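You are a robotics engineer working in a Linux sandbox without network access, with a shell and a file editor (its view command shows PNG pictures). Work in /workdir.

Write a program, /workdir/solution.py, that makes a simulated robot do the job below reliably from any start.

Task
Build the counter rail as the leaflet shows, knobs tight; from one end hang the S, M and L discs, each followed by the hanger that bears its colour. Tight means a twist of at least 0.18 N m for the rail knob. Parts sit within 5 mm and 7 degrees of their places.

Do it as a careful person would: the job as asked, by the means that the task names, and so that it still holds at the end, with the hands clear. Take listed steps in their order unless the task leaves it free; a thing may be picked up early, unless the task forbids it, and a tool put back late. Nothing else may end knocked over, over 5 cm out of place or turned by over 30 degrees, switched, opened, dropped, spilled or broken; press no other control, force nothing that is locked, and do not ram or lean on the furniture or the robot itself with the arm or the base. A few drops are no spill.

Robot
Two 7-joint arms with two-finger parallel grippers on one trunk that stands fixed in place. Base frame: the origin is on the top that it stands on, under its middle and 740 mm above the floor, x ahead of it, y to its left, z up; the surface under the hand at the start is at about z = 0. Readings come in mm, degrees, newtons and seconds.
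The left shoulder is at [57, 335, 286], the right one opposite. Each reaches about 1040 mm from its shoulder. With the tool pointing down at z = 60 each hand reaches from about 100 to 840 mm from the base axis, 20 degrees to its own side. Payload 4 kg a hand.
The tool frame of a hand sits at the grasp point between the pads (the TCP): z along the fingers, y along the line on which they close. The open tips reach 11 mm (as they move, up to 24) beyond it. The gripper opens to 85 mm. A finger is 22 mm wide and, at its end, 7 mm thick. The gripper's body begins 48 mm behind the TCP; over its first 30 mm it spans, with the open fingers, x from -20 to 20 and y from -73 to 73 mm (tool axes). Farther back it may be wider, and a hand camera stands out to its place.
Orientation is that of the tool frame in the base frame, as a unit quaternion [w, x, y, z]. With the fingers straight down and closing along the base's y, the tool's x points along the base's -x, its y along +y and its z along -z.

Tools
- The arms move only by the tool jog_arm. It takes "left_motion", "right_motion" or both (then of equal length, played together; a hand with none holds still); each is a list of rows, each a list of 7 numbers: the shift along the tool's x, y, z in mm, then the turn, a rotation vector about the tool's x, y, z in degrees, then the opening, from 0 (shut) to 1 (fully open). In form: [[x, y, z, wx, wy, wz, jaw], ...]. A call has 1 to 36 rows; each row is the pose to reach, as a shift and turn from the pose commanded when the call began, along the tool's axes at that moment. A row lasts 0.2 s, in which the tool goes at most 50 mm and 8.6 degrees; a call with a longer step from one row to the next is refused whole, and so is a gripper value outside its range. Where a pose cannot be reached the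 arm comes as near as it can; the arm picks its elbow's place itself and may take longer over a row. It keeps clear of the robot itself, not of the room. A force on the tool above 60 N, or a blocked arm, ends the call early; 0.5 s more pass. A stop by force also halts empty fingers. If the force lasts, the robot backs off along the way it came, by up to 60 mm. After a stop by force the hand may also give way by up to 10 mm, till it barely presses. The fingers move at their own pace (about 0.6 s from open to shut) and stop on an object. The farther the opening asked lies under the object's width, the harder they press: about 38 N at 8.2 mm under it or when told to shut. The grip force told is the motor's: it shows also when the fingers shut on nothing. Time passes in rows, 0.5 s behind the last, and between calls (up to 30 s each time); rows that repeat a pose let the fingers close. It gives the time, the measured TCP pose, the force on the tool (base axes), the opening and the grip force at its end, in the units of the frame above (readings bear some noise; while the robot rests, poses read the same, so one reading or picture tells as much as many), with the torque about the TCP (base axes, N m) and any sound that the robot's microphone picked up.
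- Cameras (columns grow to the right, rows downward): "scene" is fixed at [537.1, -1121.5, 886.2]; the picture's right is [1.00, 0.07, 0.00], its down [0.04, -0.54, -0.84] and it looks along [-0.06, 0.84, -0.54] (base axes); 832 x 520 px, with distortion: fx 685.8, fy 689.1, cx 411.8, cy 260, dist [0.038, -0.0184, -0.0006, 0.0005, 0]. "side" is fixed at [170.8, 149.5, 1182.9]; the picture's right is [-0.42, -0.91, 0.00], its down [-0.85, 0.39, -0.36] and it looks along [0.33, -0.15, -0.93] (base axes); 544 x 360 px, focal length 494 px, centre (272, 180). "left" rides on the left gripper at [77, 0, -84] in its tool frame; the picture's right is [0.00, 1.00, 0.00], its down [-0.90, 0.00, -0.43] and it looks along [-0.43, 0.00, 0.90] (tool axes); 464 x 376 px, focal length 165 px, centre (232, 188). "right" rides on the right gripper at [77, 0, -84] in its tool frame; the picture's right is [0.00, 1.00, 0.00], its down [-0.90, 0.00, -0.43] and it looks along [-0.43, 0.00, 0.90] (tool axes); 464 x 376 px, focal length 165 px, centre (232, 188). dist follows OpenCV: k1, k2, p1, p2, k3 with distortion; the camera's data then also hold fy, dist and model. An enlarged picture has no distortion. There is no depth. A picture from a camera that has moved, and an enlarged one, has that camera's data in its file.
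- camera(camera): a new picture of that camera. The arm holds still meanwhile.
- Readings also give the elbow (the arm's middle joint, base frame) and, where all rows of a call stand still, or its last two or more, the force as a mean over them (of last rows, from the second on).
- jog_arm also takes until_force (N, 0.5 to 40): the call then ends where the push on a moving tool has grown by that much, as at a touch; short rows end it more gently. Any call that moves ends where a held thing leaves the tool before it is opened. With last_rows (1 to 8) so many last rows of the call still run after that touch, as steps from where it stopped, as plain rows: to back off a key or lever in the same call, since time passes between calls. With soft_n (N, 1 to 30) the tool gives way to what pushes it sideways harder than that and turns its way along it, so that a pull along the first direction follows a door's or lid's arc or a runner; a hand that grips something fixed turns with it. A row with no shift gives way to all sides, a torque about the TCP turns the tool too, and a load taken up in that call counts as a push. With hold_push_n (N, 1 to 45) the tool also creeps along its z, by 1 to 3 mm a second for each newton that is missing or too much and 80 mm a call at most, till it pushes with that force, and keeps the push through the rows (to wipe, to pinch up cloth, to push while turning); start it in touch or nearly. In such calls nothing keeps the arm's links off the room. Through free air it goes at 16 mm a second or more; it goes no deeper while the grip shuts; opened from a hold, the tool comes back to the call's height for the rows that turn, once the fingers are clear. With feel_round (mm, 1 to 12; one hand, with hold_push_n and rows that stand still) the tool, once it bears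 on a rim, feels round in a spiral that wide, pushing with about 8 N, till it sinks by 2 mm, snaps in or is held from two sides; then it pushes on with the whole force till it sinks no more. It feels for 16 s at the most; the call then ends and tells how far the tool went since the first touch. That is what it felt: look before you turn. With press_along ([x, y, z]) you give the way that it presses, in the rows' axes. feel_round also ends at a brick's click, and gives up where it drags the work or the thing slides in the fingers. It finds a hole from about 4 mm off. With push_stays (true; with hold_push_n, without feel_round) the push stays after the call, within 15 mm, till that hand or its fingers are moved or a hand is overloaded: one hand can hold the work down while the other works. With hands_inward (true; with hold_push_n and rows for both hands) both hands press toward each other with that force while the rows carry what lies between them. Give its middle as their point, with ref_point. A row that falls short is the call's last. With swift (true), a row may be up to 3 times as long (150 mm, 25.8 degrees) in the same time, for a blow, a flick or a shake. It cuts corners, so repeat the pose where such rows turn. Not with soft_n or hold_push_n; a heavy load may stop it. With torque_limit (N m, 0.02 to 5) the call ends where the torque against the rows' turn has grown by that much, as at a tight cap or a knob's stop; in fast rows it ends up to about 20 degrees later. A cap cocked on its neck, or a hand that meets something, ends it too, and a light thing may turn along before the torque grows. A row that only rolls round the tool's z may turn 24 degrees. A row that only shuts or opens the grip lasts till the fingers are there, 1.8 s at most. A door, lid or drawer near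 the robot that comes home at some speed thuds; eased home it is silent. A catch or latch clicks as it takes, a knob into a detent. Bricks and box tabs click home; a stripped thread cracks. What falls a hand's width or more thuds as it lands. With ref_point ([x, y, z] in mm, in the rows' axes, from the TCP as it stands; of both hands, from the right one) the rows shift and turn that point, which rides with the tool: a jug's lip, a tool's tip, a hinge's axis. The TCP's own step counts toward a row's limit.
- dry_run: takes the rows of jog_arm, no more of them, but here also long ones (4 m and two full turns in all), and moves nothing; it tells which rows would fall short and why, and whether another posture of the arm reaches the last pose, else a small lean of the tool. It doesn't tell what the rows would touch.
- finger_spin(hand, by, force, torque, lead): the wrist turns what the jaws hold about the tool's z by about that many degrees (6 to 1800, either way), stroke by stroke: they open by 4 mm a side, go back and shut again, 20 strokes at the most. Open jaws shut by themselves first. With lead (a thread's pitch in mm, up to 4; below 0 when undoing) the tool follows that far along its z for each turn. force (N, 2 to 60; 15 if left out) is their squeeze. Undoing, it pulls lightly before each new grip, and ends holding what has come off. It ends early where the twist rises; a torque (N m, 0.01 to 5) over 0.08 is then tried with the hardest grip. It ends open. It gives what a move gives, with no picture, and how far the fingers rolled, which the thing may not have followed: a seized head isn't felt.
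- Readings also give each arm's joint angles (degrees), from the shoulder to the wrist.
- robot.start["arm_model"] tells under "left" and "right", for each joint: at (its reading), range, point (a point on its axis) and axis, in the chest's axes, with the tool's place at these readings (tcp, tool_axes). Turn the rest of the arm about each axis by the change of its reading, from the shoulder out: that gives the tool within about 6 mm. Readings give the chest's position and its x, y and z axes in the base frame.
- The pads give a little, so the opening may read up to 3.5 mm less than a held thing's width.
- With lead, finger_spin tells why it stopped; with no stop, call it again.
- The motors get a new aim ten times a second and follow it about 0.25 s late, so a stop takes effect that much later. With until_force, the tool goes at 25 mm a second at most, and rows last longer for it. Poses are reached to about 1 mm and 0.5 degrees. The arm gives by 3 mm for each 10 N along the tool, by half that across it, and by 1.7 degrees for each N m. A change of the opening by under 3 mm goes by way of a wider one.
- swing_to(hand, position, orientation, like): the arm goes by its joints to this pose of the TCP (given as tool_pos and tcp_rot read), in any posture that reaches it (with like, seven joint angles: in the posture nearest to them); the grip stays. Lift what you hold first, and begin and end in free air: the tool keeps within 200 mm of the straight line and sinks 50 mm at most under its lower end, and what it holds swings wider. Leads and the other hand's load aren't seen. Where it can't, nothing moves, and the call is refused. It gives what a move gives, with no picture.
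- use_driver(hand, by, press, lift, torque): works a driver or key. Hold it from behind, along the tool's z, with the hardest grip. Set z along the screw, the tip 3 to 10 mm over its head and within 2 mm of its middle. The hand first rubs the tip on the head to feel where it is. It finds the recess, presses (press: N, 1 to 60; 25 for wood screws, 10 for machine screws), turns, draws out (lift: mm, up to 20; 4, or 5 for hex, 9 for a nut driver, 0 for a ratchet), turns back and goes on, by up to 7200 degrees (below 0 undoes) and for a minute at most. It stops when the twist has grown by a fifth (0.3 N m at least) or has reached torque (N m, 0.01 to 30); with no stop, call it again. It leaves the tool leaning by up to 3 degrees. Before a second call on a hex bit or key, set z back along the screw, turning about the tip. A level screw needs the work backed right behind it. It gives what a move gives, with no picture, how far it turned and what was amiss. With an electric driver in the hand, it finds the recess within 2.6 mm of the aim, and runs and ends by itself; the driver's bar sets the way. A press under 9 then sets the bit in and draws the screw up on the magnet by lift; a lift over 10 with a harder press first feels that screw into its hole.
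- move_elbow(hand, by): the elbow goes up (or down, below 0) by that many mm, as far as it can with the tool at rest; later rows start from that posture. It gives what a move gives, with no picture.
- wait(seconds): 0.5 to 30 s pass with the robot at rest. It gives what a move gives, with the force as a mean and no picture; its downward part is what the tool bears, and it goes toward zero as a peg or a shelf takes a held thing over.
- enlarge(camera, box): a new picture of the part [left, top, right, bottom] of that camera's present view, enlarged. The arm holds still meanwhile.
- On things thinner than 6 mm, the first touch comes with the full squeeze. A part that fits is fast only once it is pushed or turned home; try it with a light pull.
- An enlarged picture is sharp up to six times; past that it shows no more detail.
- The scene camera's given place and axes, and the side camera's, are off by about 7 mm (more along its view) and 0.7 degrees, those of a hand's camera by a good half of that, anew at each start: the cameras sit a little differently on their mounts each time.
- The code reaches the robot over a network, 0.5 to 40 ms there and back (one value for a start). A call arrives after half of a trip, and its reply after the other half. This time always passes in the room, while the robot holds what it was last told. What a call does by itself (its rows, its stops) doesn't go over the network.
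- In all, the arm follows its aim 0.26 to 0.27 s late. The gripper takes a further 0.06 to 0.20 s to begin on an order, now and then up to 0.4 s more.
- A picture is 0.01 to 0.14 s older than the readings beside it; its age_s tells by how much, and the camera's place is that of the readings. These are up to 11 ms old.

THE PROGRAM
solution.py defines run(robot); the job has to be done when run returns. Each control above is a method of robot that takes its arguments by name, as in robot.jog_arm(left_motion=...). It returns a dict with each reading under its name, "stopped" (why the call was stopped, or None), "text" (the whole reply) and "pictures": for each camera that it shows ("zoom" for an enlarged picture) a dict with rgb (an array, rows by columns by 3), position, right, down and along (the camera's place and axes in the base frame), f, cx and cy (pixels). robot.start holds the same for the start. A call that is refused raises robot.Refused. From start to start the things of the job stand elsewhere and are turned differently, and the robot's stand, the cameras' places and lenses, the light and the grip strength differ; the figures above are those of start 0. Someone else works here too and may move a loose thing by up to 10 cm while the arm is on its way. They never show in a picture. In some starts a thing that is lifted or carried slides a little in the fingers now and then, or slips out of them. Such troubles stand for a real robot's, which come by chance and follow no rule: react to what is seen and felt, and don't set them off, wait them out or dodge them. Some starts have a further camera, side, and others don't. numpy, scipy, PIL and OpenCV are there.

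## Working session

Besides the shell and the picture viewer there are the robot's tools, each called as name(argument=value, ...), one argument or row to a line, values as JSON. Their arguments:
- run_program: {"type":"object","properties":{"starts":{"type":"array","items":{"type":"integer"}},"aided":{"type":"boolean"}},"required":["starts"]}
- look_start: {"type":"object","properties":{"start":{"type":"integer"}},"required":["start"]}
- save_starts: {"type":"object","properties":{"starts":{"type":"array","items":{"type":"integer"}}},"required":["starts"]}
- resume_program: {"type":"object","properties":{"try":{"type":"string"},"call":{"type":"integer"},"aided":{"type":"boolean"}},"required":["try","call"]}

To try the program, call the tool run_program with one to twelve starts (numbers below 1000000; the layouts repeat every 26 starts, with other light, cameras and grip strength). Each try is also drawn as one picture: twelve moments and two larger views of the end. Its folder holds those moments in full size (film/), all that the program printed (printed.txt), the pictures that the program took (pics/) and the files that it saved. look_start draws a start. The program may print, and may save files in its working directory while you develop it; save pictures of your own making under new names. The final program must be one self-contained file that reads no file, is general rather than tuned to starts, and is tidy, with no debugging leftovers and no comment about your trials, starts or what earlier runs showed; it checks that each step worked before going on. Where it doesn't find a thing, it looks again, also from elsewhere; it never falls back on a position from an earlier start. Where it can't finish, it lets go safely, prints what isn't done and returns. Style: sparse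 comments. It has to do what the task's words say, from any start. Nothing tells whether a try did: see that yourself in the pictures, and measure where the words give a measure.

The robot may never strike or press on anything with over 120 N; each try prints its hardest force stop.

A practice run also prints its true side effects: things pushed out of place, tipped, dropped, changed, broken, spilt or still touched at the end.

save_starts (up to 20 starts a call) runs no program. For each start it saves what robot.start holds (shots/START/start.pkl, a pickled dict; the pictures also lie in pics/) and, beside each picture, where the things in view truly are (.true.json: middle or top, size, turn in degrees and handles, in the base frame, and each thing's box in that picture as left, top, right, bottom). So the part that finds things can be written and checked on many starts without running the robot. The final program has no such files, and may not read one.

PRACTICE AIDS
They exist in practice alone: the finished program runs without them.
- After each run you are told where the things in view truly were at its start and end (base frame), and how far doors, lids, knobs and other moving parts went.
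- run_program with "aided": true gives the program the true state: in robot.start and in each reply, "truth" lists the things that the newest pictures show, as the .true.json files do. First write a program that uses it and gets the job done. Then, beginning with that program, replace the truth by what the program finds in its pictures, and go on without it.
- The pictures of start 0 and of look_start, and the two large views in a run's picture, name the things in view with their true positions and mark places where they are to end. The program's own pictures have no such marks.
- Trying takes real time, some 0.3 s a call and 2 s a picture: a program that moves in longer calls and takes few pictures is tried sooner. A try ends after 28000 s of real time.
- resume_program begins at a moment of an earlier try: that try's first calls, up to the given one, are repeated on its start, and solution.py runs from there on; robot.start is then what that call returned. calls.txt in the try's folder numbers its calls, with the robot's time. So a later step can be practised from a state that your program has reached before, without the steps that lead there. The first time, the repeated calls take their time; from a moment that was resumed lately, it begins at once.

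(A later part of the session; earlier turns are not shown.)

```bash
cd /workdir; cat src/c_hand.py
```

```text
# Hands

CAMERA = shift(77, 0, -84) @ turn(y=-25.5) @ turn(z=90)
FOCAL, UPPER_ARM, FOREARM, WRIST, REACH = 165.3, 420, 314, 309.5, 708
ROWS = 21


class Hand:
    def __init__(self, robot, name, readings):
        self.robot, self.name, self.readings = robot, name, readings
        self.side = 1 if name == 'left' else -1
        self.shoulder = np.array(readings['chest position']) + [60, 330 * self.side, 0]
        self.aim, self.jaw, self.posture = self.pose(), 85.0, self.read('joint angles')
        self.mount, self.other, self.holds, self.stalls = np.eye(4), None, None, 0
        grey_palm = readings['pictures'][name]['rgb'][325:372, 195:270].mean((0, 1))
        self.balance = grey_palm.mean() / grey_palm

    def read(self, what):
        return np.array(self.readings[f'{self.name}_{what}'], float)

    def pose(self):
        T = shift(*self.read('tool_pos'))
        T[:3, :3] = Rotation.from_quat(np.roll(self.read('tcp_rot'), -1)).as_matrix()
        return T

    def call(self, control, **arguments):
        try:
            reply = getattr(self.robot, control)(**arguments)
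        except self.robot.Refused as refusal:
            raise Trouble(f'{control} was refused: {refusal}')
        self.readings.update(reply)
        return reply

    def bearing(self, T):
        x, y, _ = T[:3, 3] - self.shoulder
        return np.degrees(np.arctan2(y, x))

    def forearm(self, T):
        """The places of the elbow, if it is up, and of the wrist."""
        wrist = apply(T, [0, 0, -WRIST])
        length, way = norm(wrist - self.shoulder), unit(wrist - self.shoulder)
        along = (length ** 2 + UPPER_ARM ** 2 - FOREARM ** 2) / (2 * length)
        return self.shoulder + along * way + np.sqrt(max(UPPER_ARM ** 2 - along ** 2, 0)) * unit(UP - way * way[2]), wrist

    def wrist_angles(self, T):
        """The twist of the forearm, the bend of the wrist and the roll of the hand."""
        elbow, wrist = self.forearm(T)
        x, y, z = unit(wrist - elbow) @ T[:3, :3]
        twist = angle(np.cross(UP, wrist - self.shoulder), np.cross(wrist - elbow, T[:3, 2]))
        return twist, np.degrees(np.arccos(z)), np.degrees(np.arctan2(y, x))

    def overbent(self, T):
        return max(abs(self.wrist_angles(T)[1] - 66) - 51, 0)

    def strain(self, T):
        """How awkward the pose is; infinite where it is out of reach."""
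        if not 250 < norm(apply(T, [0, 0, -WRIST]) - self.shoulder) < REACH + 0.1 or norm((self.drawn_in(T) - T)[:3, 3]) > 5:
            return np.inf
        twist, bend, roll = np.abs(self.wrist_angles(T))
        if twist > 125 or not 15 < bend < 117 or roll > 168:
            return np.inf
        return 0.05 * roll + max(roll - 130, 0) + max(bend - 100, 32 - bend, 0) + max(twist - 80, 0) / 2

    def drawn_in(self, T):
        """T, moved level until it is in reach, with the elbow ahead of the shoulder, and clear of the other shoulder."""
        arm, off = apply(T, [0, 0, -WRIST]) - self.shoulder, apply(T, [0, 0, -60]) - self.other.shoulder
        least, most = np.sqrt(np.maximum([FOREARM ** 2 - (UPPER_ARM - arm[2]) ** 2, REACH ** 2 - arm[2] ** 2], 0))
        excess = norm(arm[:2]) - min(max(norm(arm[:2]), least + 40), most)
        lack = np.interp(off[2], [-80, -45, 0], [124, 131, 136]) - norm(off[:2])
        return shift(*unit(off[:2]) * max(lack, 0) - unit(arm[:2]) * excess) @ T

    def path(self, start, goal, speed, spin, unwind=False):
        """Poses 0.2 s apart, kept within reach. With `unwind` the hand rolls the way round that the wrist has room for."""
        goal = self.drawn_in(goal)
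        yaw0, yaw1 = heading(start @ turn(y=180)), heading(goal @ turn(y=180))
        yaw = wrap(yaw1 - yaw0)
        if unwind:
            yaws = yaw + np.array([0, -360, 360])
            roll = -self.side * self.read('joint angles')[6] if start is self.aim else self.wrist_angles(start)[2]
            rolls = roll + yaws - wrap(self.bearing(goal) - self.bearing(start))
            rolls += wrap(self.wrist_angles(goal)[2] - rolls)
            yaw = yaws[np.argmin(abs(yaws) + 100 * np.maximum(abs(rolls) - 176, 0))]
        way = goal[:3, 3] - start[:3, 3]

        def leaning(along):
            """The hand's lean either turns along with its yaw, or keeps its direction."""
            def yawed(T, by):
                return turn(z=by) @ T if along else T @ turn(z=-by)
            lean = between(yawed(start, -yaw0), yawed(goal, -yaw1))[3:]
            rows = int(np.ceil(5 * max(norm(way) / speed, (norm(lean) + abs(yaw)) / spin, 0.1)))
            return [self.drawn_in(placed(yawed(turn(*lean * t) @ yawed(start, -yaw0), yaw0 + yaw * t), start[:3, 3] + way * t))
                    for t in np.arange(1, rows + 1) / rows]

        poses = leaning(True) if abs(yaw) < 20 else min(map(leaning, (True, False)), key=lambda poses: max(map(self.overbent, poses[::3])))
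        return spaced([start if start is self.aim else self.drawn_in(start)] + poses, 42) or poses

    def play(self, poses, **options):
        """Runs through the poses; tells whether a touch ended that early."""
        while poses:
            part, poses = poses[:ROWS], poses[ROWS:]
            rows = [[*between(np.eye(4), inv(self.aim) @ T).tolist(), self.jaw / 85] for T in part]
            reply = self.call('jog_arm', **{f'{self.name}_motion': rows}, **options)
            start, self.aim, now = self.aim, part[-1], self.pose()
            touched = 'as much as was asked' in (reply['stopped'] or '')
            short = 'out of reach' in reply['text'] and norm(between(self.aim, now)) > 2
            if touched:
                line = [nudged(A, between(A, B) * t) for A, B in zip([start] + part, part) for t in np.linspace(0, 1, 9)]
                self.aim = min(line, key=lambda T: apart(T, now))
            elif short or reply['stopped'] or 'hold_push_n' in options:
                self.aim = now
            if self.holds and abs(self.width() - self.holds) > 0.3 * self.holds + 0.8:
                raise Trouble('the part slipped in the fingers')
            self.stalls += short
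            if short or (reply['stopped'] and not touched):
                raise Trouble(reply['stopped'] or next(line for line in reply['text'].splitlines() if 'out of reach' in line))
            if touched:
                return True
        return False

    def move(self, goal, speed=60, spin=38, **options):
        return self.play(self.path(self.aim, goal, speed, spin), **options)

    def way(self, start, goal):
        """The poses of a move through free air."""
        return self.path(start, goal, 110 if self.holds else 180, 38, True)

    def glide(self, poses, **options):
        """Like play, in free air: the elbow is put up again whenever it has sunk."""
        for first in range(0, len(poses), ROWS):
            if self.play(poses[first:first + ROWS], **options):
                return True
            if self.read('elbow')[2] < self.forearm(self.aim)[0][2] - 30:
                self.call('move_elbow', hand=self.name, by=400)
        return False

    def travel(self, goal):
        self.glide(self.way(self.aim, goal))

    def tangled(self):
        turning, lifting, _, _, twist, bend, _ = self.read('joint angles')
        return self.stalls > 2 or lifting < 0 or bend < 0 or abs(turning) > 150 or abs(twist) > 150

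    def points(self, T):
        """Points on the hand and the arm."""
        elbow, wrist = self.forearm(T)
        arm = dense([(self.shoulder + elbow) / 2, elbow, wrist], 30)[:, None] + 26 * grid((-1, 1), (-1, 1), (-1, 1))
        return np.vstack([apply(T, hand_points(round(self.holds or self.jaw))), *arm])

    def touch(self, goal, force, speed=12):
        return self.move(goal, speed, 10, until_force=force)

    def rest(self):
        self.play([self.aim] * 2)

    def swing(self, goal, like=None):
        """Goes by the joints. Going to the aim itself undoes the drift that stops leave between it and the robot's."""
        like = self.read('joint angles') if like is None else like
        quaternion = np.roll(Rotation.from_matrix(goal[:3, :3]).as_quat(), 1)
        self.call('swing_to', hand=self.name, position=goal[:3, 3].tolist(), orientation=quaternion.tolist(), like=like.tolist())
        self.aim = goal

    def open(self, width):
        self.holds, self.jaw = None, min(width, 85)
        self.play([self.aim] * 4)

    def grip(self, width):
        self.jaw = 0.0
        self.play([self.aim] * 5)
        if abs(self.width() - width) > 0.12 * width + 1:
            raise Trouble(f'the fingers closed to {self.width()} mm, not to {width}')
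        self.holds = width

    def width(self):
        return float(self.read('gripper_width'))

    def faces(self, point):
        x, y, z = apply(inv(self.pose() @ CAMERA), point)
        return abs(x) < 1.45 * z and abs(y) < 1.15 * z

    def look(self, point=None, size=None):
        """A picture, enlarged to show `size` mm round the point if that is given."""
        if point is None:
            picture = self.call('camera', camera=self.name)['pictures'][self.name]
        else:
            x, y, z = apply(inv(self.pose() @ CAMERA @ self.mount), point)
            z = max(z, 20)
            half = np.clip(FOCAL * size / z / 2, 31.4, 187) * np.array([464 / 376, 1])
            middle = np.clip(np.array([232, 188]) + FOCAL * np.array([x, y]) / z, half, [464, 376] - half)
            picture = self.call('enlarge', camera=self.name, box=[*(middle - half).tolist(), *(middle + half).tolist()])['pictures']['zoom']
        return View(picture, (self, self.other), self)
```

```bash
cd /workdir; cat src/d_parts.py
```

```text
# Parts

@dataclasses.dataclass(eq=False)
class Grasp:
    tool: np.ndarray
    width: float
    gap: float
    cost: float = 0


def pinches(frame, width, room, depths, leans=(0,), cost=0):
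    """Grasps that close along the frame's y and come in along its z, leaned about y. The tips pass its origin by one of
    the `depths`, the first for choice."""
    return [Grasp(frame @ turn(y=lean) @ turn(z=flip) @ shift(z=depth - fingertips(width)), width, min(width + room, 85),
                  cost + abs(lean) + 3 * (depths[0] - depth))
            for depth in depths for lean in leans for flip in (0, 180)]


def corner_pinches(frame, width, room, depths, leans, cost=0):
    """Like pinches, for a flat thing: the lowest corner of the leaning pads passes the origin by one of the `depths`."""
    return [grasp for depth in depths for lean in leans
            for grasp in pinches(frame @ shift(-2 * np.sign(lean), 0, depth) @ turn(y=lean) @ shift(11 * np.sign(lean)), width, room, [0],
                                 cost=cost + abs(lean) + 3 * (depths[0] - depth))]


def agree(first, second):
    """Whether two hands can come to and leave one part with these grasps."""
    if angle(first.tool[:3, 2], second.tool[:3, 2]) < 55:
        return False
    for mover, holder in ((first, second), (second, first)):
        points = apply(inv(mover.tool) @ holder.tool, hand_points(round(holder.width)))
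        if any(inside(gripper(mover.gap), points + back * UP, 9) for back in (0, 20, 45)):
            return False
    return True


class Part:
    """`grasps` serve for mounting, `spare` only for picking up and handing over. Heights are above the table: `stowed`
    in the kit, `seated` on the rail. `turns` are the yaws that look alike. `sure` is the support that proves a pose.
    `lanes` run along the rail, so far to the side of where the approach begins."""
    turns, swings, lanes, holder, sure = (0, 180), (-16, -7, 7, 16), (95, -105), NOTHING, 0.33

    def __init__(self, name, station):
        self.name, self.station = name, station
        self.pose = self.hand = self.held = self.grasp = None
        self.failed, self.blocked, self.patience = [], 0, 0
        self.grasps, self.spare = ([dataclasses.replace(grasp, tool=turn(z=yaw) @ grasp.tool) for grasp in grasps for yaw in self.turns]
                                   for grasps in (self.grasps, self.spare))

    def approach(self):
        """The way to the seat, as poses relative to it."""
        return [shift(z=self.entry)]

    def admits(self, grasp):
        points = apply(inv(grasp.tool), self.shape.points)
        return not any(inside(gripper(grasp.gap), points + back * UP, 0) for back in (0, 20, 45))


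class Upright(Part):
    shape, turns, sure = UPRIGHT, (0, 90, 180, 270), 0.5
    stowed, seated, lift, entry, push, play = 191, 195, 40, 38, 10, 3
    holder = block((-18, -18, -180), (18, 18, -155))
    grasps = (pinches(shift(z=-15) @ down(0), 16, 26, [14.5]) + pinches(shift(z=-30) @ down(0), 16, 20, [8], (15, 30), 10)
              + sum((pinches(shift(z=z) @ down(0), 16, 20, (12, -1, -3), (45, 55), 10 + abs(z + 85) / 3) for z in (-85, -50)), []))
    spare = sum((corner_pinches(shift(z=z) @ turn(y=90), 16, 20, (12, 7, 4), range(-40, 41, 20), abs(z + 88)) for z in range(-13, -170, -25)), [])


class Bar(Part):
    shape, sure = BAR, 0.53
    stowed, seated, lift, entry, push, play = 29, 205, 36, 38, 4, 3
    holder = np.vstack([block((x - 7, -24, -18), (x + 7, 24, -4)) for x in (-97, 97)])
    grasps = sum((pinches(shift(x) @ down(0), 8, 26, (14, 9, 5), (0, -20, 20), abs(x)) for x in (0, -30, 30)), [])
    spare = sum((corner_pinches(shift(x) @ turn(x=roll), width, 20, (14, 9, 5), range(-40, 41, 20), abs(x))
                 for x in (0, -30, 30, -55, 55) for roll, width in ((0, 8), (90, 20), (180, 8))), [])


class Knob(Part):
    shape, turns, swings, sure = KNOB, range(0, 360, 20), (), 0.4
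    stowed, seated, lift, entry, push, play = 25, 229, 30, 19, 4, 8.5
    grasps = pinches(down(0), 27.6, 20, [9])
    spare = sum((pinches(turn(y=lean) @ down(roll), 27.6, 20, [8 if lean < 30 else 3], cost=lean ** 2 / 100 + 4 * abs(roll))
                 for lean in range(8, 180, 8) for roll in (0, -45, 45, 90)), [])


class Disc(Part):
    lanes = (0,)
    stowed, seated, lift, entry, push, play = 48, 202, 50, 60, 4, 8
    holder = block((-10, -26, -37), (10, 26, -15))
    grasps = sum((pinches(turn(x=a) @ shift(z=23) @ down(90), 4, 17, (13.5, 2), cost=a) for a in (0, 6, 12, 20, 30, 40, 55)), [])
    spare = (sum((pinches(turn(x=a) @ shift(z=23) @ down(90), 4, 17, (13.5, 2)) for a in range(70, 146, 15)), [])
             + sum((corner_pinches(turn(x=a) @ turn(y=90), 76, 9, (6, 2.2, 1.2, 0.2), range(-42, 43, 14), 20 + abs(a) / 3) for a in range(-60, 61, 15)), []))

    def __init__(self, colour):
        super().__init__(f'{colour} disc', None)
        self.colour, self.shape = colour, disc_shape(colour)


class Hanger(Part):
    turns, lanes, sure = (0,), (10, 25), 0.47
    stowed, seated, lift, entry, push, play = 138.5, 191.5, 70, 13.5, 3, 3
    holder = np.vstack([block((-11, y - 8, -127), (11, y + 8, -75)) for y in (-80, 80)])
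    grasps = sum((pinches(shift(0, 24.6, 7) @ turn(x=-26) @ down(90), 6, 22, (13.5, 7), [lean], 3 * abs(lean)) for lean in (0, -7, 7)), [])

    def __init__(self, colour, span, station):
        self.shape = hanger_shape(colour, span)
        self.spare = sum((corner_pinches(shift(z=-51) @ turn(z=yaw) @ turn(y=90), 14, 18, (10, 6, 4), range(-36, 37, 18)) for yaw in (0, 90, 180, 270)), [])
        outline = np.array([(0, y, z) for y, z in hanger_outline(span)])
        bottom = [outline[[4, 5]], outline[4] * [[1, 1, 1], [1, 0.6, 1]], outline[4] * [[1, -1, 1], [1, 1, 1]]]
        for a, b in (outline[[0, 1]], outline[[1, 2]], *bottom):
            wire_frame = shift(*(a + b) / 2) @ aligned([0, 1, 0], b - a) @ turn(z=90)
            for side, roll in itertools.product((0, 180), range(0, 360, 30)):
                self.spare += corner_pinches(turn(z=side) @ wire_frame @ turn(x=roll), 6, 16, (10, 2.8, 1.3), range(-36, 37, 18), 10 + abs(a + b)[1] / 4)
        super().__init__(f'{colour} hanger', station)

    def approach(self):
        """The hanger's arm dives under the bar, then the hook swings over it."""
        way = ((90, 145, 38), (52, 126, 38), (19, 82, 35), (3.8, 54.5, 30), (-0.5, 32.3, 25), (1, 17.5, 12), (1, self.entry, 0))
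        return [shift(0, y, z) @ turn(x=tilt) for y, z, tilt in way]


def pose_in_fingers(part, views):
    """The pose and support of a held part, which may have slid, swung, or rolled about what the pads pinch."""
    tool, width = part.hand.pose(), part.hand.width()
    spread, fall = (4, 0.7, 4, 0.7, 5 if part.swings else 0.1, 1), tool[:3, 1] * tool[2, 1] - UP

    def pinched(pose):
        points = apply(inv(tool) @ pose, part.shape.points)
        return points[(abs(points - [0, 0, fingertips(width) - 18]) < [13, width / 2 + 3, 20]).all(1)]

    def turned(pose, axis, angles):
        pivot = tool @ shift(*pinched(pose).mean(0))
        return [pivot @ turn(*axis * by) @ inv(pivot) @ pose for by in angles]

    def possible(pose):
        return len(pinched(pose)) > 0 and apply(pose - part.pose, part.shape.points)[:, 2].mean() < 20

    def best(guesses):
        return fit(part.shape, [guesses[0], *filter(possible, guesses[1:])], views, spread, tool, possible=possible)

    slides = [pose for pose in (shift(*fall * by) @ part.pose for by in range(0, 57, 7)) if len(pinched(pose)) > 1]
    pose, score = best([part.pose] + slides[1:5] + [T for slid in slides[:2] for T in turned(slid, np.eye(3)[1], part.swings)])
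    for _ in range(2):
        if score < part.sure + 0.1:
            guesses = scattered(pose, (9, 1, 9, 3, spread[4], 3), 20, tool)
            for slid in slides * bool(part.swings):
                along = np.linalg.svd(pinched(slid) - pinched(slid).mean(0))[2][0]
                guesses += turned(slid, np.eye(3)[1], range(-96, 97, 8)) + turned(slid, along, range(-88, 89, 8) if slid is slides[0] else ())
            pose, score = best(guesses)
            slides = [pose] * (len(pinched(pose)) > 1)
    return pose, score


LETTERS = {'S': [(6.5, 28), (0, 31), (-7.5, 26), (-4, 22.5), (4, 21), (7.5, 17), (0, 12), (-7.5, 15)],
           'M': [(-8, 12), (-8, 31), (0, 18.5), (8, 31), (8, 12)], 'L': [(-6.5, 31), (-6.5, 12.3), (8, 12.3)]}


def letter_merits(disc, views):
    """For each letter, how much its strokes stand out from the disc's colour."""
    merits = dict.fromkeys(LETTERS, 0)
    for view in views:
        eye = unit(apply(inv(disc.pose), view.frame()[:3, 3]))
        for letter, strokes in LETTERS.items():
            points = [apply(disc.pose, np.c_[np.full(len(p), 2), p] * [np.sign(eye[0]), np.sign(eye[0]), 1])
                      for p in (grid(range(-12, 13, 2), range(12, 34, 2)), dense(strokes, 1))]
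            if view.sees(points[0]).all():
                face, stroke = (sample(view.ink(disc.colour), view.project(p[None])).mean() for p in points)
                merits[letter] += abs(eye[0]) * face * (face - stroke)
    return merits


def tilted_knob(pose, views):
    """The knob's pose and support. Its underside is where a dark hole shows in an even, paler ring; where none does,
    it stands upright unless its outline speaks for a tilt."""
    ways = unit(np.random.default_rng(0).normal(size=(5000, 3)))
    across, middles, merits = unit(np.cross(ways, UP)), pose[:3, 3] + 13.8 * ways, np.zeros(len(ways))
    circles = arc(1, 0, 315, 8) @ np.stack([across, np.cross(ways, across)], 1)
    for view in views:
        hole, ring = (sample(np.log(view.rgb().sum(2)), view.project(middles[:, None] + radius * circles)) for radius in (1.5, 5.8))
        facing = ramp(ways @ unit(view.frame()[:3, 3] - pose[:3, 3]), 0.1, 0.3) * view.sees(middles)
        merits += facing * np.clip(ring.min(1) - hole.max(1) - np.ptp(ring, axis=1) / 2, 0, 0.3)

    def best(undersides, tilt):
        return fit(KNOB, [placed(aligned(-UP, way), pose[:3, 3]) for way in undersides], views, (3, 3, 3, tilt, tilt, tilt))

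    if merits.max() > 0.1:
        return best([ways[merits > 0.7 * merits.max()].mean(0)], 2)
    upright, tilted = best([-UP], 2), best(ways[ways[:, 2] < 0.4][:30], 15)
    return tilted if tilted[1] > upright[1] + 0.06 else upright


# Room

BOARD, FOOT_TOP = 11, 41
FOOT_BLOCK = block((-220, -55, FOOT_TOP - 14), (220, 55, FOOT_TOP), 14)


class Room:
    """What a hand, its arm and its load have to keep clear of."""

    def __init__(self, hand, foot, points):
        self.hand, self.foot, self.to_foot, self.points, self.tree = hand, foot, inv(foot), points, cKDTree(points)

    def ground(self, points):
        x, y, _ = apply(self.to_foot, points).T
        return np.where((abs(x) < 220) & (abs(y) < 55), FOOT_TOP, BOARD * ((abs(x) < 420) & (abs(y + 20) < 160))) - self.to_foot[2, 3]

    def near(self, points, margin):
        return margin > 0 and np.isfinite(self.tree.query(points, distance_upper_bound=margin)[0]).any()

    def free(self, tool, jaw, margin, load=NOTHING):
        boxes = gripper(jaw)
        outline, (elbow, wrist) = apply(tool, np.vstack([corners(boxes), load])), self.hand.forearm(tool)
        off_table = abs(apply(self.to_foot, np.vstack([outline, wrist]))[:, 0]).max() > 630
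        at_trunk = (any(norm(point[:2]) < 130 and point[2] < 480 for point in np.linspace(tool[:3, 3], wrist, 5))
                    or (norm(apply(tool, load)[:, :2], axis=1) < 80).any())
        return not (off_table or at_trunk or (outline[:, 2] - self.ground(outline)).min() < margin or self.near(apply(tool, load), margin)
                    or inside(boxes, apply(inv(tool), self.points), margin) or self.near(dense([self.hand.shoulder, elbow, wrist], 40), 55))


class Trip:
    """Plans and makes the moves of a hand, with fingers so wide and with its load, through the room."""

    def __init__(self, room, width, load):
        self.room, self.hand, self.width, self.load = room, room.hand, width, load

    def clear(self, poses, margin, sliding=False):
        """With `sliding` there is also room for the load to slide down."""
        return all(self.room.free(T, self.width, margin, np.vstack([self.load, self.load - 15 * T[2, :3]]) if sliding else self.load) for T in poses)

    def through(self, *corners, speed=60):
        return [T for start, end in zip(corners, corners[1:]) for T in self.hand.path(start, end, speed, 38, True)]

    def passable(self, poses, *ends):
        """The poses for as long as they are clear; close to the ends things may touch."""
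        return list(itertools.takewhile(lambda T: self.clear([T], min(4, *(apart(T, end) / 3 - 1.5 for end in ends))), spaced(poses, 5)))

    def passes(self, poses, *ends):
        return len(self.passable(poses, *ends)) == len(spaced(poses, 5))

    def way_out(self, T):
        """Corners of a way from T to a pose from which the way up is free. Where no plain way is, ways branch at random."""
        rng, ways = np.random.default_rng(0), [[T]]
        steps = [(*step, up) for radius in (90, 200) for up in (0, 40) for step in arc(radius, -90, 225, 8)]
        plain = [T, T @ shift(z=-110)] + [shift(*self.room.foot[:3, :3] @ step) @ T for step in steps]
        for k, aim in enumerate(plain + [nudged(T, step) for step in rng.normal([0, 0, 40, 0, 0, 0], [70, 70, 60, 20, 20, 30], (400, 6))]):
            way = ways[0] if k < len(plain) else min(ways, key=lambda way: apart(way[-1], aim))
            reached = self.passable([way[-1]] + self.through(way[-1], aim), T) if k else [T]
            if k == 0 or len(reached) > 2 and self.hand.strain(reached[-2]) < np.inf:
                ways.append(way + reached[-2:][:1])
                if self.passes([ways[-1][-1]] + self.through(ways[-1][-1], at_height(ways[-1][-1], max(T[2, 3], 480))), T):
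                    return ways[-1]
        if len(self.load):
            raise NoWay('there is no way out')
        return [T]

    def crossing(self, first, last):
        """The ends of a free way across: level and as low as may be, or straight where that spares the wrist."""
        lowest = max(first[2, 3], last[2, 3])
        for margin, z in itertools.product((22, 10), np.arange(lowest, max(560, lowest + 50), 15)):
            level = at_height(first, z), at_height(last, z)
            if self.clear(self.through(*level, speed=100), margin, sliding=True) and self.clear(self.through(level[1], last), margin / 2 - 14):
                ways = [level] + [(first, last)] * self.clear(self.through(first, last), margin, sliding=True)
                return min(ways, key=lambda ends: max(map(self.hand.overbent, self.through(first, *ends, last))))
        raise NoWay('there is no clear way')

    def skimming(self, *corners):
        """Poses over these corners that rise only where they must; None if there are none."""
        first, last = corners[0], corners[-1]
        track, levels = [first] + self.through(*corners, speed=100), np.arange(min(first[2, 3], last[2, 3]), 560, 10)
        margins = [min(16, *(3 + norm((T - end)[:2, 3]) / 6 for end in (first, last))) for T in track]
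        needs = [next((z for z in levels if self.clear([self.hand.drawn_in(at_height(T, z))], margin, sliding=True)), np.inf)
                 for T, margin in zip(track, margins)]
        if max(needs) == np.inf:
            return None
        heights = ndimage.grey_closing([first[2, 3], *ndimage.maximum_filter(needs, 3), last[2, 3]], 7, mode='nearest')
        heights[[0, -1]] = first[2, 3], last[2, 3]
        poses = [self.hand.drawn_in(at_height(T, z)) for T, z in zip([first, *track, last], heights)]
        return spaced(poses, 25) if self.passes(poses, first, last) else None

    def skim(self, last, lanes):
        """Takes a low way to the pose, by one of the lanes if it is far along the rail; tells whether there was one."""
        first, foot = self.hand.aim, self.room.foot
        along = np.clip(apply(inv(foot), first[:3, 3])[0], -230, 230) - apply(inv(foot), last[:3, 3])[0]
        ways = [self.skimming(first, *(shift(*foot[:3, :2] @ [x, y]) @ last for x in (along, 0)), last) for y in lanes if abs(along) > 100]
        way = min(filter(None, ways), key=lambda way: sum(T[2, 3] for T in way), default=None) or self.skimming(first, last)
        self.follow(way or [])
        return way is not None

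    def follow(self, poses):
        """Where there is little room, the hand feels its way."""
        roomy = [self.room.free(T, self.width, 12, self.load) for T in [self.hand.aim] + poses]
        for fast, run in itertools.groupby(zip(poses, roomy, roomy[1:]), lambda step: step[1] and step[2]):
            if self.hand.glide([T for T, _, _ in run], **{} if fast else {'until_force': 6}):
                raise Trouble('the hand met something on its way')

    def to(self, *corners):
        for end in corners:
            if apart(self.hand.aim, self.hand.drawn_in(end)) > 0.5:
                self.follow(self.hand.way(self.hand.aim, end))
```

```bash
cd /workdir; sed -n 1,330p src/e_job.py
```

```text
# Finding things

POSTS = {'left': shift(320, 300, 350) @ turn(z=242) @ turn(y=-25) @ down(0),
         'right': shift(-330, -340, 400) @ turn(z=25) @ turn(y=-60) @ down(180)}
RIGHT_STANDS = [shift(-200, -60, 320) @ down(60), shift(-200, -40, 320) @ turn(x=-20) @ down(170), shift(-160, -60, 320) @ down(260)]
LEFT_STANDS = [shift(330, 210, 345) @ turn(x=-15) @ down(130), shift(360, 60, 345) @ down(90), shift(150, 70, 330) @ turn(y=-28) @ down(90),
               shift(200, -30, 345) @ down(90), shift(20, -110, 320) @ turn(x=-10) @ down(90), shift(-180, -30, 345) @ down(90),
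               shift(-360, 40, 345) @ down(90), shift(-200, 130, 345) @ turn(y=25) @ down(90), shift(-100, 0, 320) @ turn(y=-22) @ down(20),
               shift(0, 80, 345) @ down(90), shift(60, 0, 320) @ turn(x=-22) @ down(190)]
INKS = ('blue', 'green', 'red', 'yellow', 'dark', 'metal', 'plumb')
HOVER, DOUBT = 70, 0.28


class Job:
    def __init__(self, robot):
        self.readings = dict(robot.start)
        self.hands = self.left, self.right = [Hand(robot, name, self.readings) for name in ('left', 'right')]
        self.left.other, self.right.other = self.right, self.left
        self.uprights, self.knobs = ([kind(f'{side} {kind.__name__.lower()}', x) for side, x in zip(('first', 'second'), SOCKETS)] for kind in (Upright, Knob))
        self.bar, self.discs, self.hangers = Bar('bar', 0), [Disc(colour) for colour in ('yellow', 'green', 'red')], []
        self.foot, self.leaflet, self.holders, self.background, self.tight = None, None, NOTHING, None, set()

    @property
    def parts(self):
        return [*self.uprights, self.bar, *self.knobs, *self.discs, *self.hangers]

    def lost(self):
        return [part for part in self.parts if part.pose is None]

    def load(self, hand):
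        return next((part for part in self.parts if part.hand is hand), None)

    def find_foot(self):
        """Finds the foot and the leaflet, and calibrates the hand cameras; gives the views of the kit taken on the way."""
        owners = {hand.name: hand for hand in self.hands}
        views = [View(picture, self.hands, owners.get(name)) for name, picture in self.readings['pictures'].items()]
        for hand in self.hands:
            hand.travel(at_height(hand.aim, 345))
        for attempt in range(3):
            foot = Survey(views, shift(550) @ turn(z=90), ['wood']).search(FOOT, 0)[0][0]
            foot = foot @ turn(z=180 * (foot[:2, 1] @ foot[:2, 3] > 0))
            sockets, kit = [], []
            for hand, stand in [(self.right, T) for T in RIGHT_STANDS + [POSTS['right']]] + [(self.left, T) for T in LEFT_STANDS]:
                hand.travel(foot @ shift(y=-15 * attempt) @ stand)
                hand.rest()
                kit += self.overview(hand)
                if -350 < stand[0, 3] < 300:
                    sockets += [hand.look(apply(foot, point), size + 30 * attempt) for point, size in FOOT.close_ups]
            try:
                self.foot = calibrate(self.hands, foot, sockets)
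                self.leaflet = find_leaflet(self.foot, kit[::2])
                return kit
            except Trouble as trouble:
                print(f'Looking again, as {trouble}.')
                views += kit
                self.left.travel(foot @ LEFT_STANDS[0])
        raise DeadEnd('the kit was not found')

    def find_kit(self):
        views = self.find_foot()
        survey = Survey(views, self.foot, INKS)
        survey.keep_to_board()
        self.seek(survey, trusting=True)
        self.find_lost()
        views += [self.right.look(disc.pose[:3, 3], 125) for disc in self.discs]
        merits = {disc: letter_merits(disc, views) for disc in self.discs}
        self.discs = max(itertools.permutations(self.discs), key=lambda discs: sum(merits[disc][letter] for disc, letter in zip(discs, 'SML')))
        note('letters', None, str([(disc.colour, [round(float(m), 2) for m in merits[disc].values()]) for disc in self.discs]))
        for disc, span, x, next_x in zip(self.discs, (107, 122, 137), NOTCHES[::2], NOTCHES[1::2]):
            disc.station = x
            self.hangers.append(Hanger(disc.colour, span, next_x))
        self.seek(survey, trusting=True)
        self.holders = np.vstack([apply(part.pose, part.holder) for part in self.parts if part.pose is not None])
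        self.background, survey.views = survey, None

    def find_lost(self):
        for aside in ((0, 0), (25, 30), (-25, -30), (-30, 25), (30, -25)):
            if self.lost():
                survey = Survey(self.look_over([shift(*aside) @ stand for stand in LEFT_STANDS]), self.foot, INKS)
                if self.background:
                    survey.discount(self.background)
                self.seek(survey)
        if self.lost():
            raise DeadEnd(f'the {self.lost()[0].name} was not found')

    def overview(self, hand):
        return [hand.look(), hand.look(apply(hand.pose(), [0, 0, 320]), 520)]

    def look_over(self, stands):
        """Views of the table from these stands. Parts that have moved are measured anew, or count as lost."""
        self.park(self.right)
        views = self.overview(self.right)
        for stand in stands:
            self.go(self.left, self.foot @ stand)
            self.left.rest()
            views += self.overview(self.left)
        self.follow_foot(views[1::2])
        if len(stands) == len(LEFT_STANDS):
            with contextlib.suppress(Trouble):
                self.leaflet = find_leaflet(self.foot, views[::2])
        for part in self.parts:
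            fast = self.in_place(part) and (part in self.uprights or self.tight and part in (self.bar, *self.knobs))
            if part.pose is not None and not fast:
                pose, score = fit(part.shape, [part.pose], views[1::2], (2, 2, 2, 2, 2, 2))
                note('still', part, pose, score)
                if score < part.sure or norm(pose[:3, 3] - part.pose[:3, 3]) > 3:
                    self.inspect(part, part.pose)
        return views

    def follow_foot(self, views):
        """Where the foot has been pushed, all that is mounted has gone with it."""
        foot, score = fit(FOOT, scattered(self.foot, (8, 8, 0, 0, 0, 1.5), 20), views, (20, 20, 0.01, 0.01, 0.01, 5))
        note('foot', None, foot, score)
        if score > 0.4 and apart(foot, self.foot) > 2:
            for part in filter(self.in_place, self.parts):
                part.pose = foot @ inv(self.foot) @ part.pose
            self.foot = foot

    def plausible(self, part, pose):
        """Whether the part could rest so: on something, and not in it."""
        room, points = self.room(self.left, part, alone=True), apply(pose, part.shape.points)
        heights = points[:, 2] - room.ground(points)
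        others = [apply(other.pose, other.shape.points) for other in self.parts if other is not part and other.pose is not None]
        sunk = (heights < -8) | (cKDTree(np.vstack(others + [np.zeros(3)])).query(points)[0] < 5)
        return sunk.mean() < 0.3 and (heights.min() < 20 or room.near(points, 20))

    def guesses(self, survey, part, height=None):
        """The likeliest poses of the part in the survey, as (merit, support, pose)."""
        views, spread = survey.views[1::2], (6, 6, 6, 6, 6, 10) if height is None else (6, 6, 2, 2, 2, 10)
        twins = part.shape.twins[0] if isinstance(part, (Upright, Hanger)) else [np.eye(4)]
        trials = [(*fit(part.shape, [pose @ twin for twin in twins], views, spread), merit) for pose, merit in survey.search(part.shape, height)]
        trials = sorted((trial for trial in trials if self.plausible(part, trial[0])), key=lambda trial: -trial[1] ** 2 * trial[2])[:3]
        trials = [(*settle(part.shape, pose, views, spread), merit) for pose, score, merit in trials if score > 0.6 * trials[0][1]]
        return [(merit * score ** 2, score, pose) for pose, score, merit in trials]

    def seek(self, survey, trusting=False):
        """Finds the lost parts. With `trusting`, a clear match of a part that stands as in the kit needs no closer look."""
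        survey.erase(FOOT, self.foot)
        for part in self.parts:
            if part.pose is not None:
                survey.erase(part.shape, part.pose)
        standing = {}
        for part in self.lost():
            standing[part] = self.guesses(survey, part, part.stowed)
            _, score, pose = max(standing[part], key=lambda guess: guess[0], default=(0, 0, None))
            note('seek', part, pose, score)
            if trusting and score > part.sure:
                part.pose = pose
                survey.erase(part.shape, pose)
        for part in self.lost():
            tried, guesses = [], [guess for guess in standing[part] if self.plausible(part, guess[2])] + self.guesses(survey, part)
            if part.station is not None:
                pose, score = fit(part.shape, [self.foot @ shift(part.station, 0, part.seated)], survey.views[1::2], (2, 2, 4, 4, 4, 4))
                guesses += [(1, score, pose)] * int(score > part.sure and self.plausible(part, pose))
            for _, score, pose in sorted(guesses, key=lambda guess: -guess[0])[:4]:
                note('guess', part, pose, score)
                points = apply(pose, part.shape.points)
                if score > 0.08 and all(tree.query(points)[0].mean() > 5 for tree in tried) and self.inspect(part, pose):
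                    survey.erase(part.shape, part.pose)
                    break
                tried.append(cKDTree(points))
            else:
                part.sure = max(part.sure - 0.04, DOUBT)
        for pair in (self.uprights, self.knobs):
            if not any(part.pose is None or self.in_place(part) for part in pair):
                pair[0].pose, pair[1].pose = sorted((part.pose for part in pair), key=lambda T: (inv(self.foot) @ T)[0, 3])

    def vantage(self, hand, part, azimuth):
        """A free pose from which the hand's camera sees the part from about that side."""
        point, options = apply(part.pose, part.shape.points.mean(0)), []
        room, around = self.room(hand), self.room(hand, part)
        lowest = 260 if self.lost() or not self.hangers else 0
        for distance, slant, aside in itertools.product((230, 320, 420), (50, 35, 20), (0, -30, 30)):
            side = turn(z=azimuth + aside)
            way = (side @ turn(y=slant))[:3, 2]
            hidden = around.near(point + np.outer(range(25, distance, 6), way), 8)
            for lean, yaw in itertools.product((0, 20, 40), range(0, 360, 45)):
                tool = side @ turn(y=lean) @ down(yaw)
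                tool = placed(tool, point + distance * way - apply(tool, CAMERA[:3, 3]))
                x, y, z = apply(inv(tool @ CAMERA), point)
                if abs(x) < 0.7 * z and -0.7 * z < y < 0.1 * z and tool[2, 3] > lowest:
                    options.append((distance / 5 - slant + abs(aside) / 2 + lean / 3 + 100 * hidden + hand.strain(tool), tool))
        for cost, tool in sorted(options, key=lambda option: option[0]):
            if cost < np.inf and all(room.free(shift(z=up) @ tool, 85, 25) for up in (0, 70, 140)):
                return tool
        raise NoWay('there is no view from that side')

    def inspect(self, part, guess):
        """Looks at a likely place from several sides; sets the part's pose, and tells whether it is there."""
        part.pose, views, sides = guess, [], [0, 90, 180, 270]
        for hand in self.hands:
            for side in list(sides) if len(sides) > 1 else ():
                with contextlib.suppress(Trouble):
                    self.untangle(hand)
                    self.park(hand.other)
                    self.go(hand, self.vantage(hand, part, side))
                    hand.rest()
                    views += self.close_views(part, [hand])
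                    sides.remove(side)
        pose, score = settle(part.shape, guess, views, (5, 5, 5, 4, 4, 4), part.shape.twins) if views else (None, 0)
        for _ in range(2 * (part in self.knobs and score > 0)):
            pose, score = tilted_knob(pose, views)
        note('inspect', part, pose, score, views)
        if score < part.sure or not self.plausible(part, pose):
            part.pose = None
            return False
        part.pose, part.sure = pose, min(part.sure, max(score - 0.15, DOUBT))
        return True

    def close_views(self, part, hands=None):
        spots = [(apply(part.pose, point), size) for point, size in part.shape.close_ups]
        views = [hand.look(point, size) for hand in hands or self.hands for point, size in spots if hand.faces(point)]
        screens = [(FOOT, self.foot)] + [(disc.shape, disc.pose) for disc in self.discs if disc is not part and disc.pose is not None]
        for view in views:
            view.blockers += [(inv(pose), shape.solid) for shape, pose in screens]
        return views

    def spot(self, part, spread=(4, 4, 1.5, 3, 3, 5), hands=None, count=5, axes=np.eye(4)):
        """Measures a part that is at rest; gives how far it is from where it was thought to be. `hands` are round it
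        already, and may hide it."""
        views = self.close_views(part, hands)
        pose, score = fit(part.shape, scattered(part.pose, spread, count, axes), views, spread, axes) if views else (None, 0)
        note('spot', part, pose, score, views)
        if score < part.sure - 0.1 * bool(hands or part.hand):
            if hands:
                return 0
            part.pose = None
            raise Trouble(f'the {part.name} is not where it was')
        moved, part.pose = norm(pose[:3, 3] - part.pose[:3, 3]), pose
        return moved

    def feel(self, part):
        """Measures how the part sits in the fingers. Where that is unclear, the other hand looks from close by."""
        hand, toured = part.hand, False
        hand.rest()
        tool, part.pose = hand.pose(), hand.pose() @ part.held
        views = self.close_views(part)
        pose, score = pose_in_fingers(part, views)
        for side in (270, 180, 0, 90):
            if score < part.sure + 0.05:
                with contextlib.suppress(Trouble):
                    self.go(hand.other, self.vantage(hand.other, part, side))
                    hand.other.rest()
                    views, toured = views + self.close_views(part, [hand.other]), True
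                    pose, score = pose_in_fingers(part, views)
        note('feel', part, pose, score, views, float(hand.read('force')[2]), hand.width())
        if score > part.sure - 0.1:
            part.pose, part.held, hand.holds = pose, inv(tool) @ pose, hand.width()
        if toured:
            part.sure = min(part.sure, max(score - 0.1, DOUBT))
            self.park(hand.other)
        if part.pose is not pose:
            self.put_down(part)
            part.pose = None
            raise Trouble(f'the {part.name} is not seen in the hand')

    # Moving about

    def room(self, hand, without=None, alone=False):
        """With `alone` the other hand is taken to be parked."""
        points = [apply(part.pose, part.shape.points) for part in self.parts if part is not without and part.pose is not None]
        other = hand.other.points(self.post(hand.other) if alone else hand.other.aim)
        return Room(hand, self.foot, np.vstack([apply(self.foot, FOOT_BLOCK), apply(self.leaflet, LEAFLET.points), self.holders, other, *points]))

    def post(self, hand):
        return hand.drawn_in(self.foot @ POSTS[hand.name])

    def go(self, hand, goal, jaw=None, lanes=()):
        """Takes the hand to the goal: out, across and in. A load stays as low as there is room for."""
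        part = self.load(hand)
        trip = Trip(self.room(hand, part), hand.holds or max(hand.jaw, jaw or 0), apply(part.held, part.shape.points[::2]) if part else NOTHING)
        if not (part and trip.skim(goal, lanes)):
            out, into = trip.way_out(hand.aim), trip.way_out(goal)[::-1]
            trip.to(*out)
            if not (part and trip.skim(into[0], lanes)):
                start, end = trip.crossing(out[-1], into[0])
                trip.to(start)
                hand.jaw = jaw or hand.jaw
                trip.to(end)
            trip.to(*into)
        hand.stalls = 0

    def park(self, hand):
        if norm(between(hand.aim, self.post(hand))) > 5:
            self.go(hand, self.post(hand))
            hand.rest()

    def untangle(self, hand):
        """Brings an arm whose joints have wound up back to its first posture."""
        if hand.tangled():
            with contextlib.suppress(Trouble):
                hand.touch(hand.aim @ shift(z=-HOVER), 10, speed=25)
                hand.touch(at_height(hand.aim, max(hand.aim[2, 3], 430)), 10, speed=25)
            hand.stalls = 0
            hand.swing(hand.drawn_in(at_height(self.post(hand), 430)), hand.posture)

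    def seat(self, part):
        """Where the part belongs, given how the parts under it stand."""
        x, y, yaw = part.station, 0, 0
        tops = [(inv(self.foot) @ upright.pose)[:2, 3] for upright in self.uprights if upright.pose is not None]
        if part is self.bar:
            (x, y), yaw = np.mean(tops, 0), np.degrees(np.arctan2(*(tops[1] - tops[0])[::-1]))
        elif part in self.knobs:
            x, y = tops[self.knobs.index(part)]
        elif part not in self.uprights:
            bar = inv(self.foot) @ self.bar.pose
            yaw = wrap(2 * heading(bar)) / 2
            x, y, _ = apply(placed(turn(z=yaw), bar[:3, 3]), [x, 0, 0])
        return self.foot @ shift(x, y, part.seated) @ turn(z=yaw)

    def in_place(self, part):
        if part.pose is None or part.hand or part.station is None:
            return False
        seat = self.foot @ shift(part.station, 0, part.seated)
        errors = [between(seat @ turn(z=yaw), part.pose) for yaw in part.turns]
        askew = min(norm(error[3:]) for error in errors)
        return norm(errors[0][:3]) < 4.2 and (part in self.tight if part in self.knobs else askew < 6)

    def on_stud(self, part):
        return part in self.knobs and norm(between(self.seat(part), part.pose)[:3] * [1, 1, 0.3]) < 4

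    def best_seat(self, part, held, room, margin):
        """Of the seats that look alike, the one that suits the left arm best with the part held so; None if none does."""
        options = []
        for yaw in part.turns:
            seat = self.seat(part) @ turn(z=yaw)
            tools = [seat @ T @ inv(held) for T in (*part.approach(), shift(z=part.play))]
            if angle(tools[-1][:3, 2], -UP) < 70:
```

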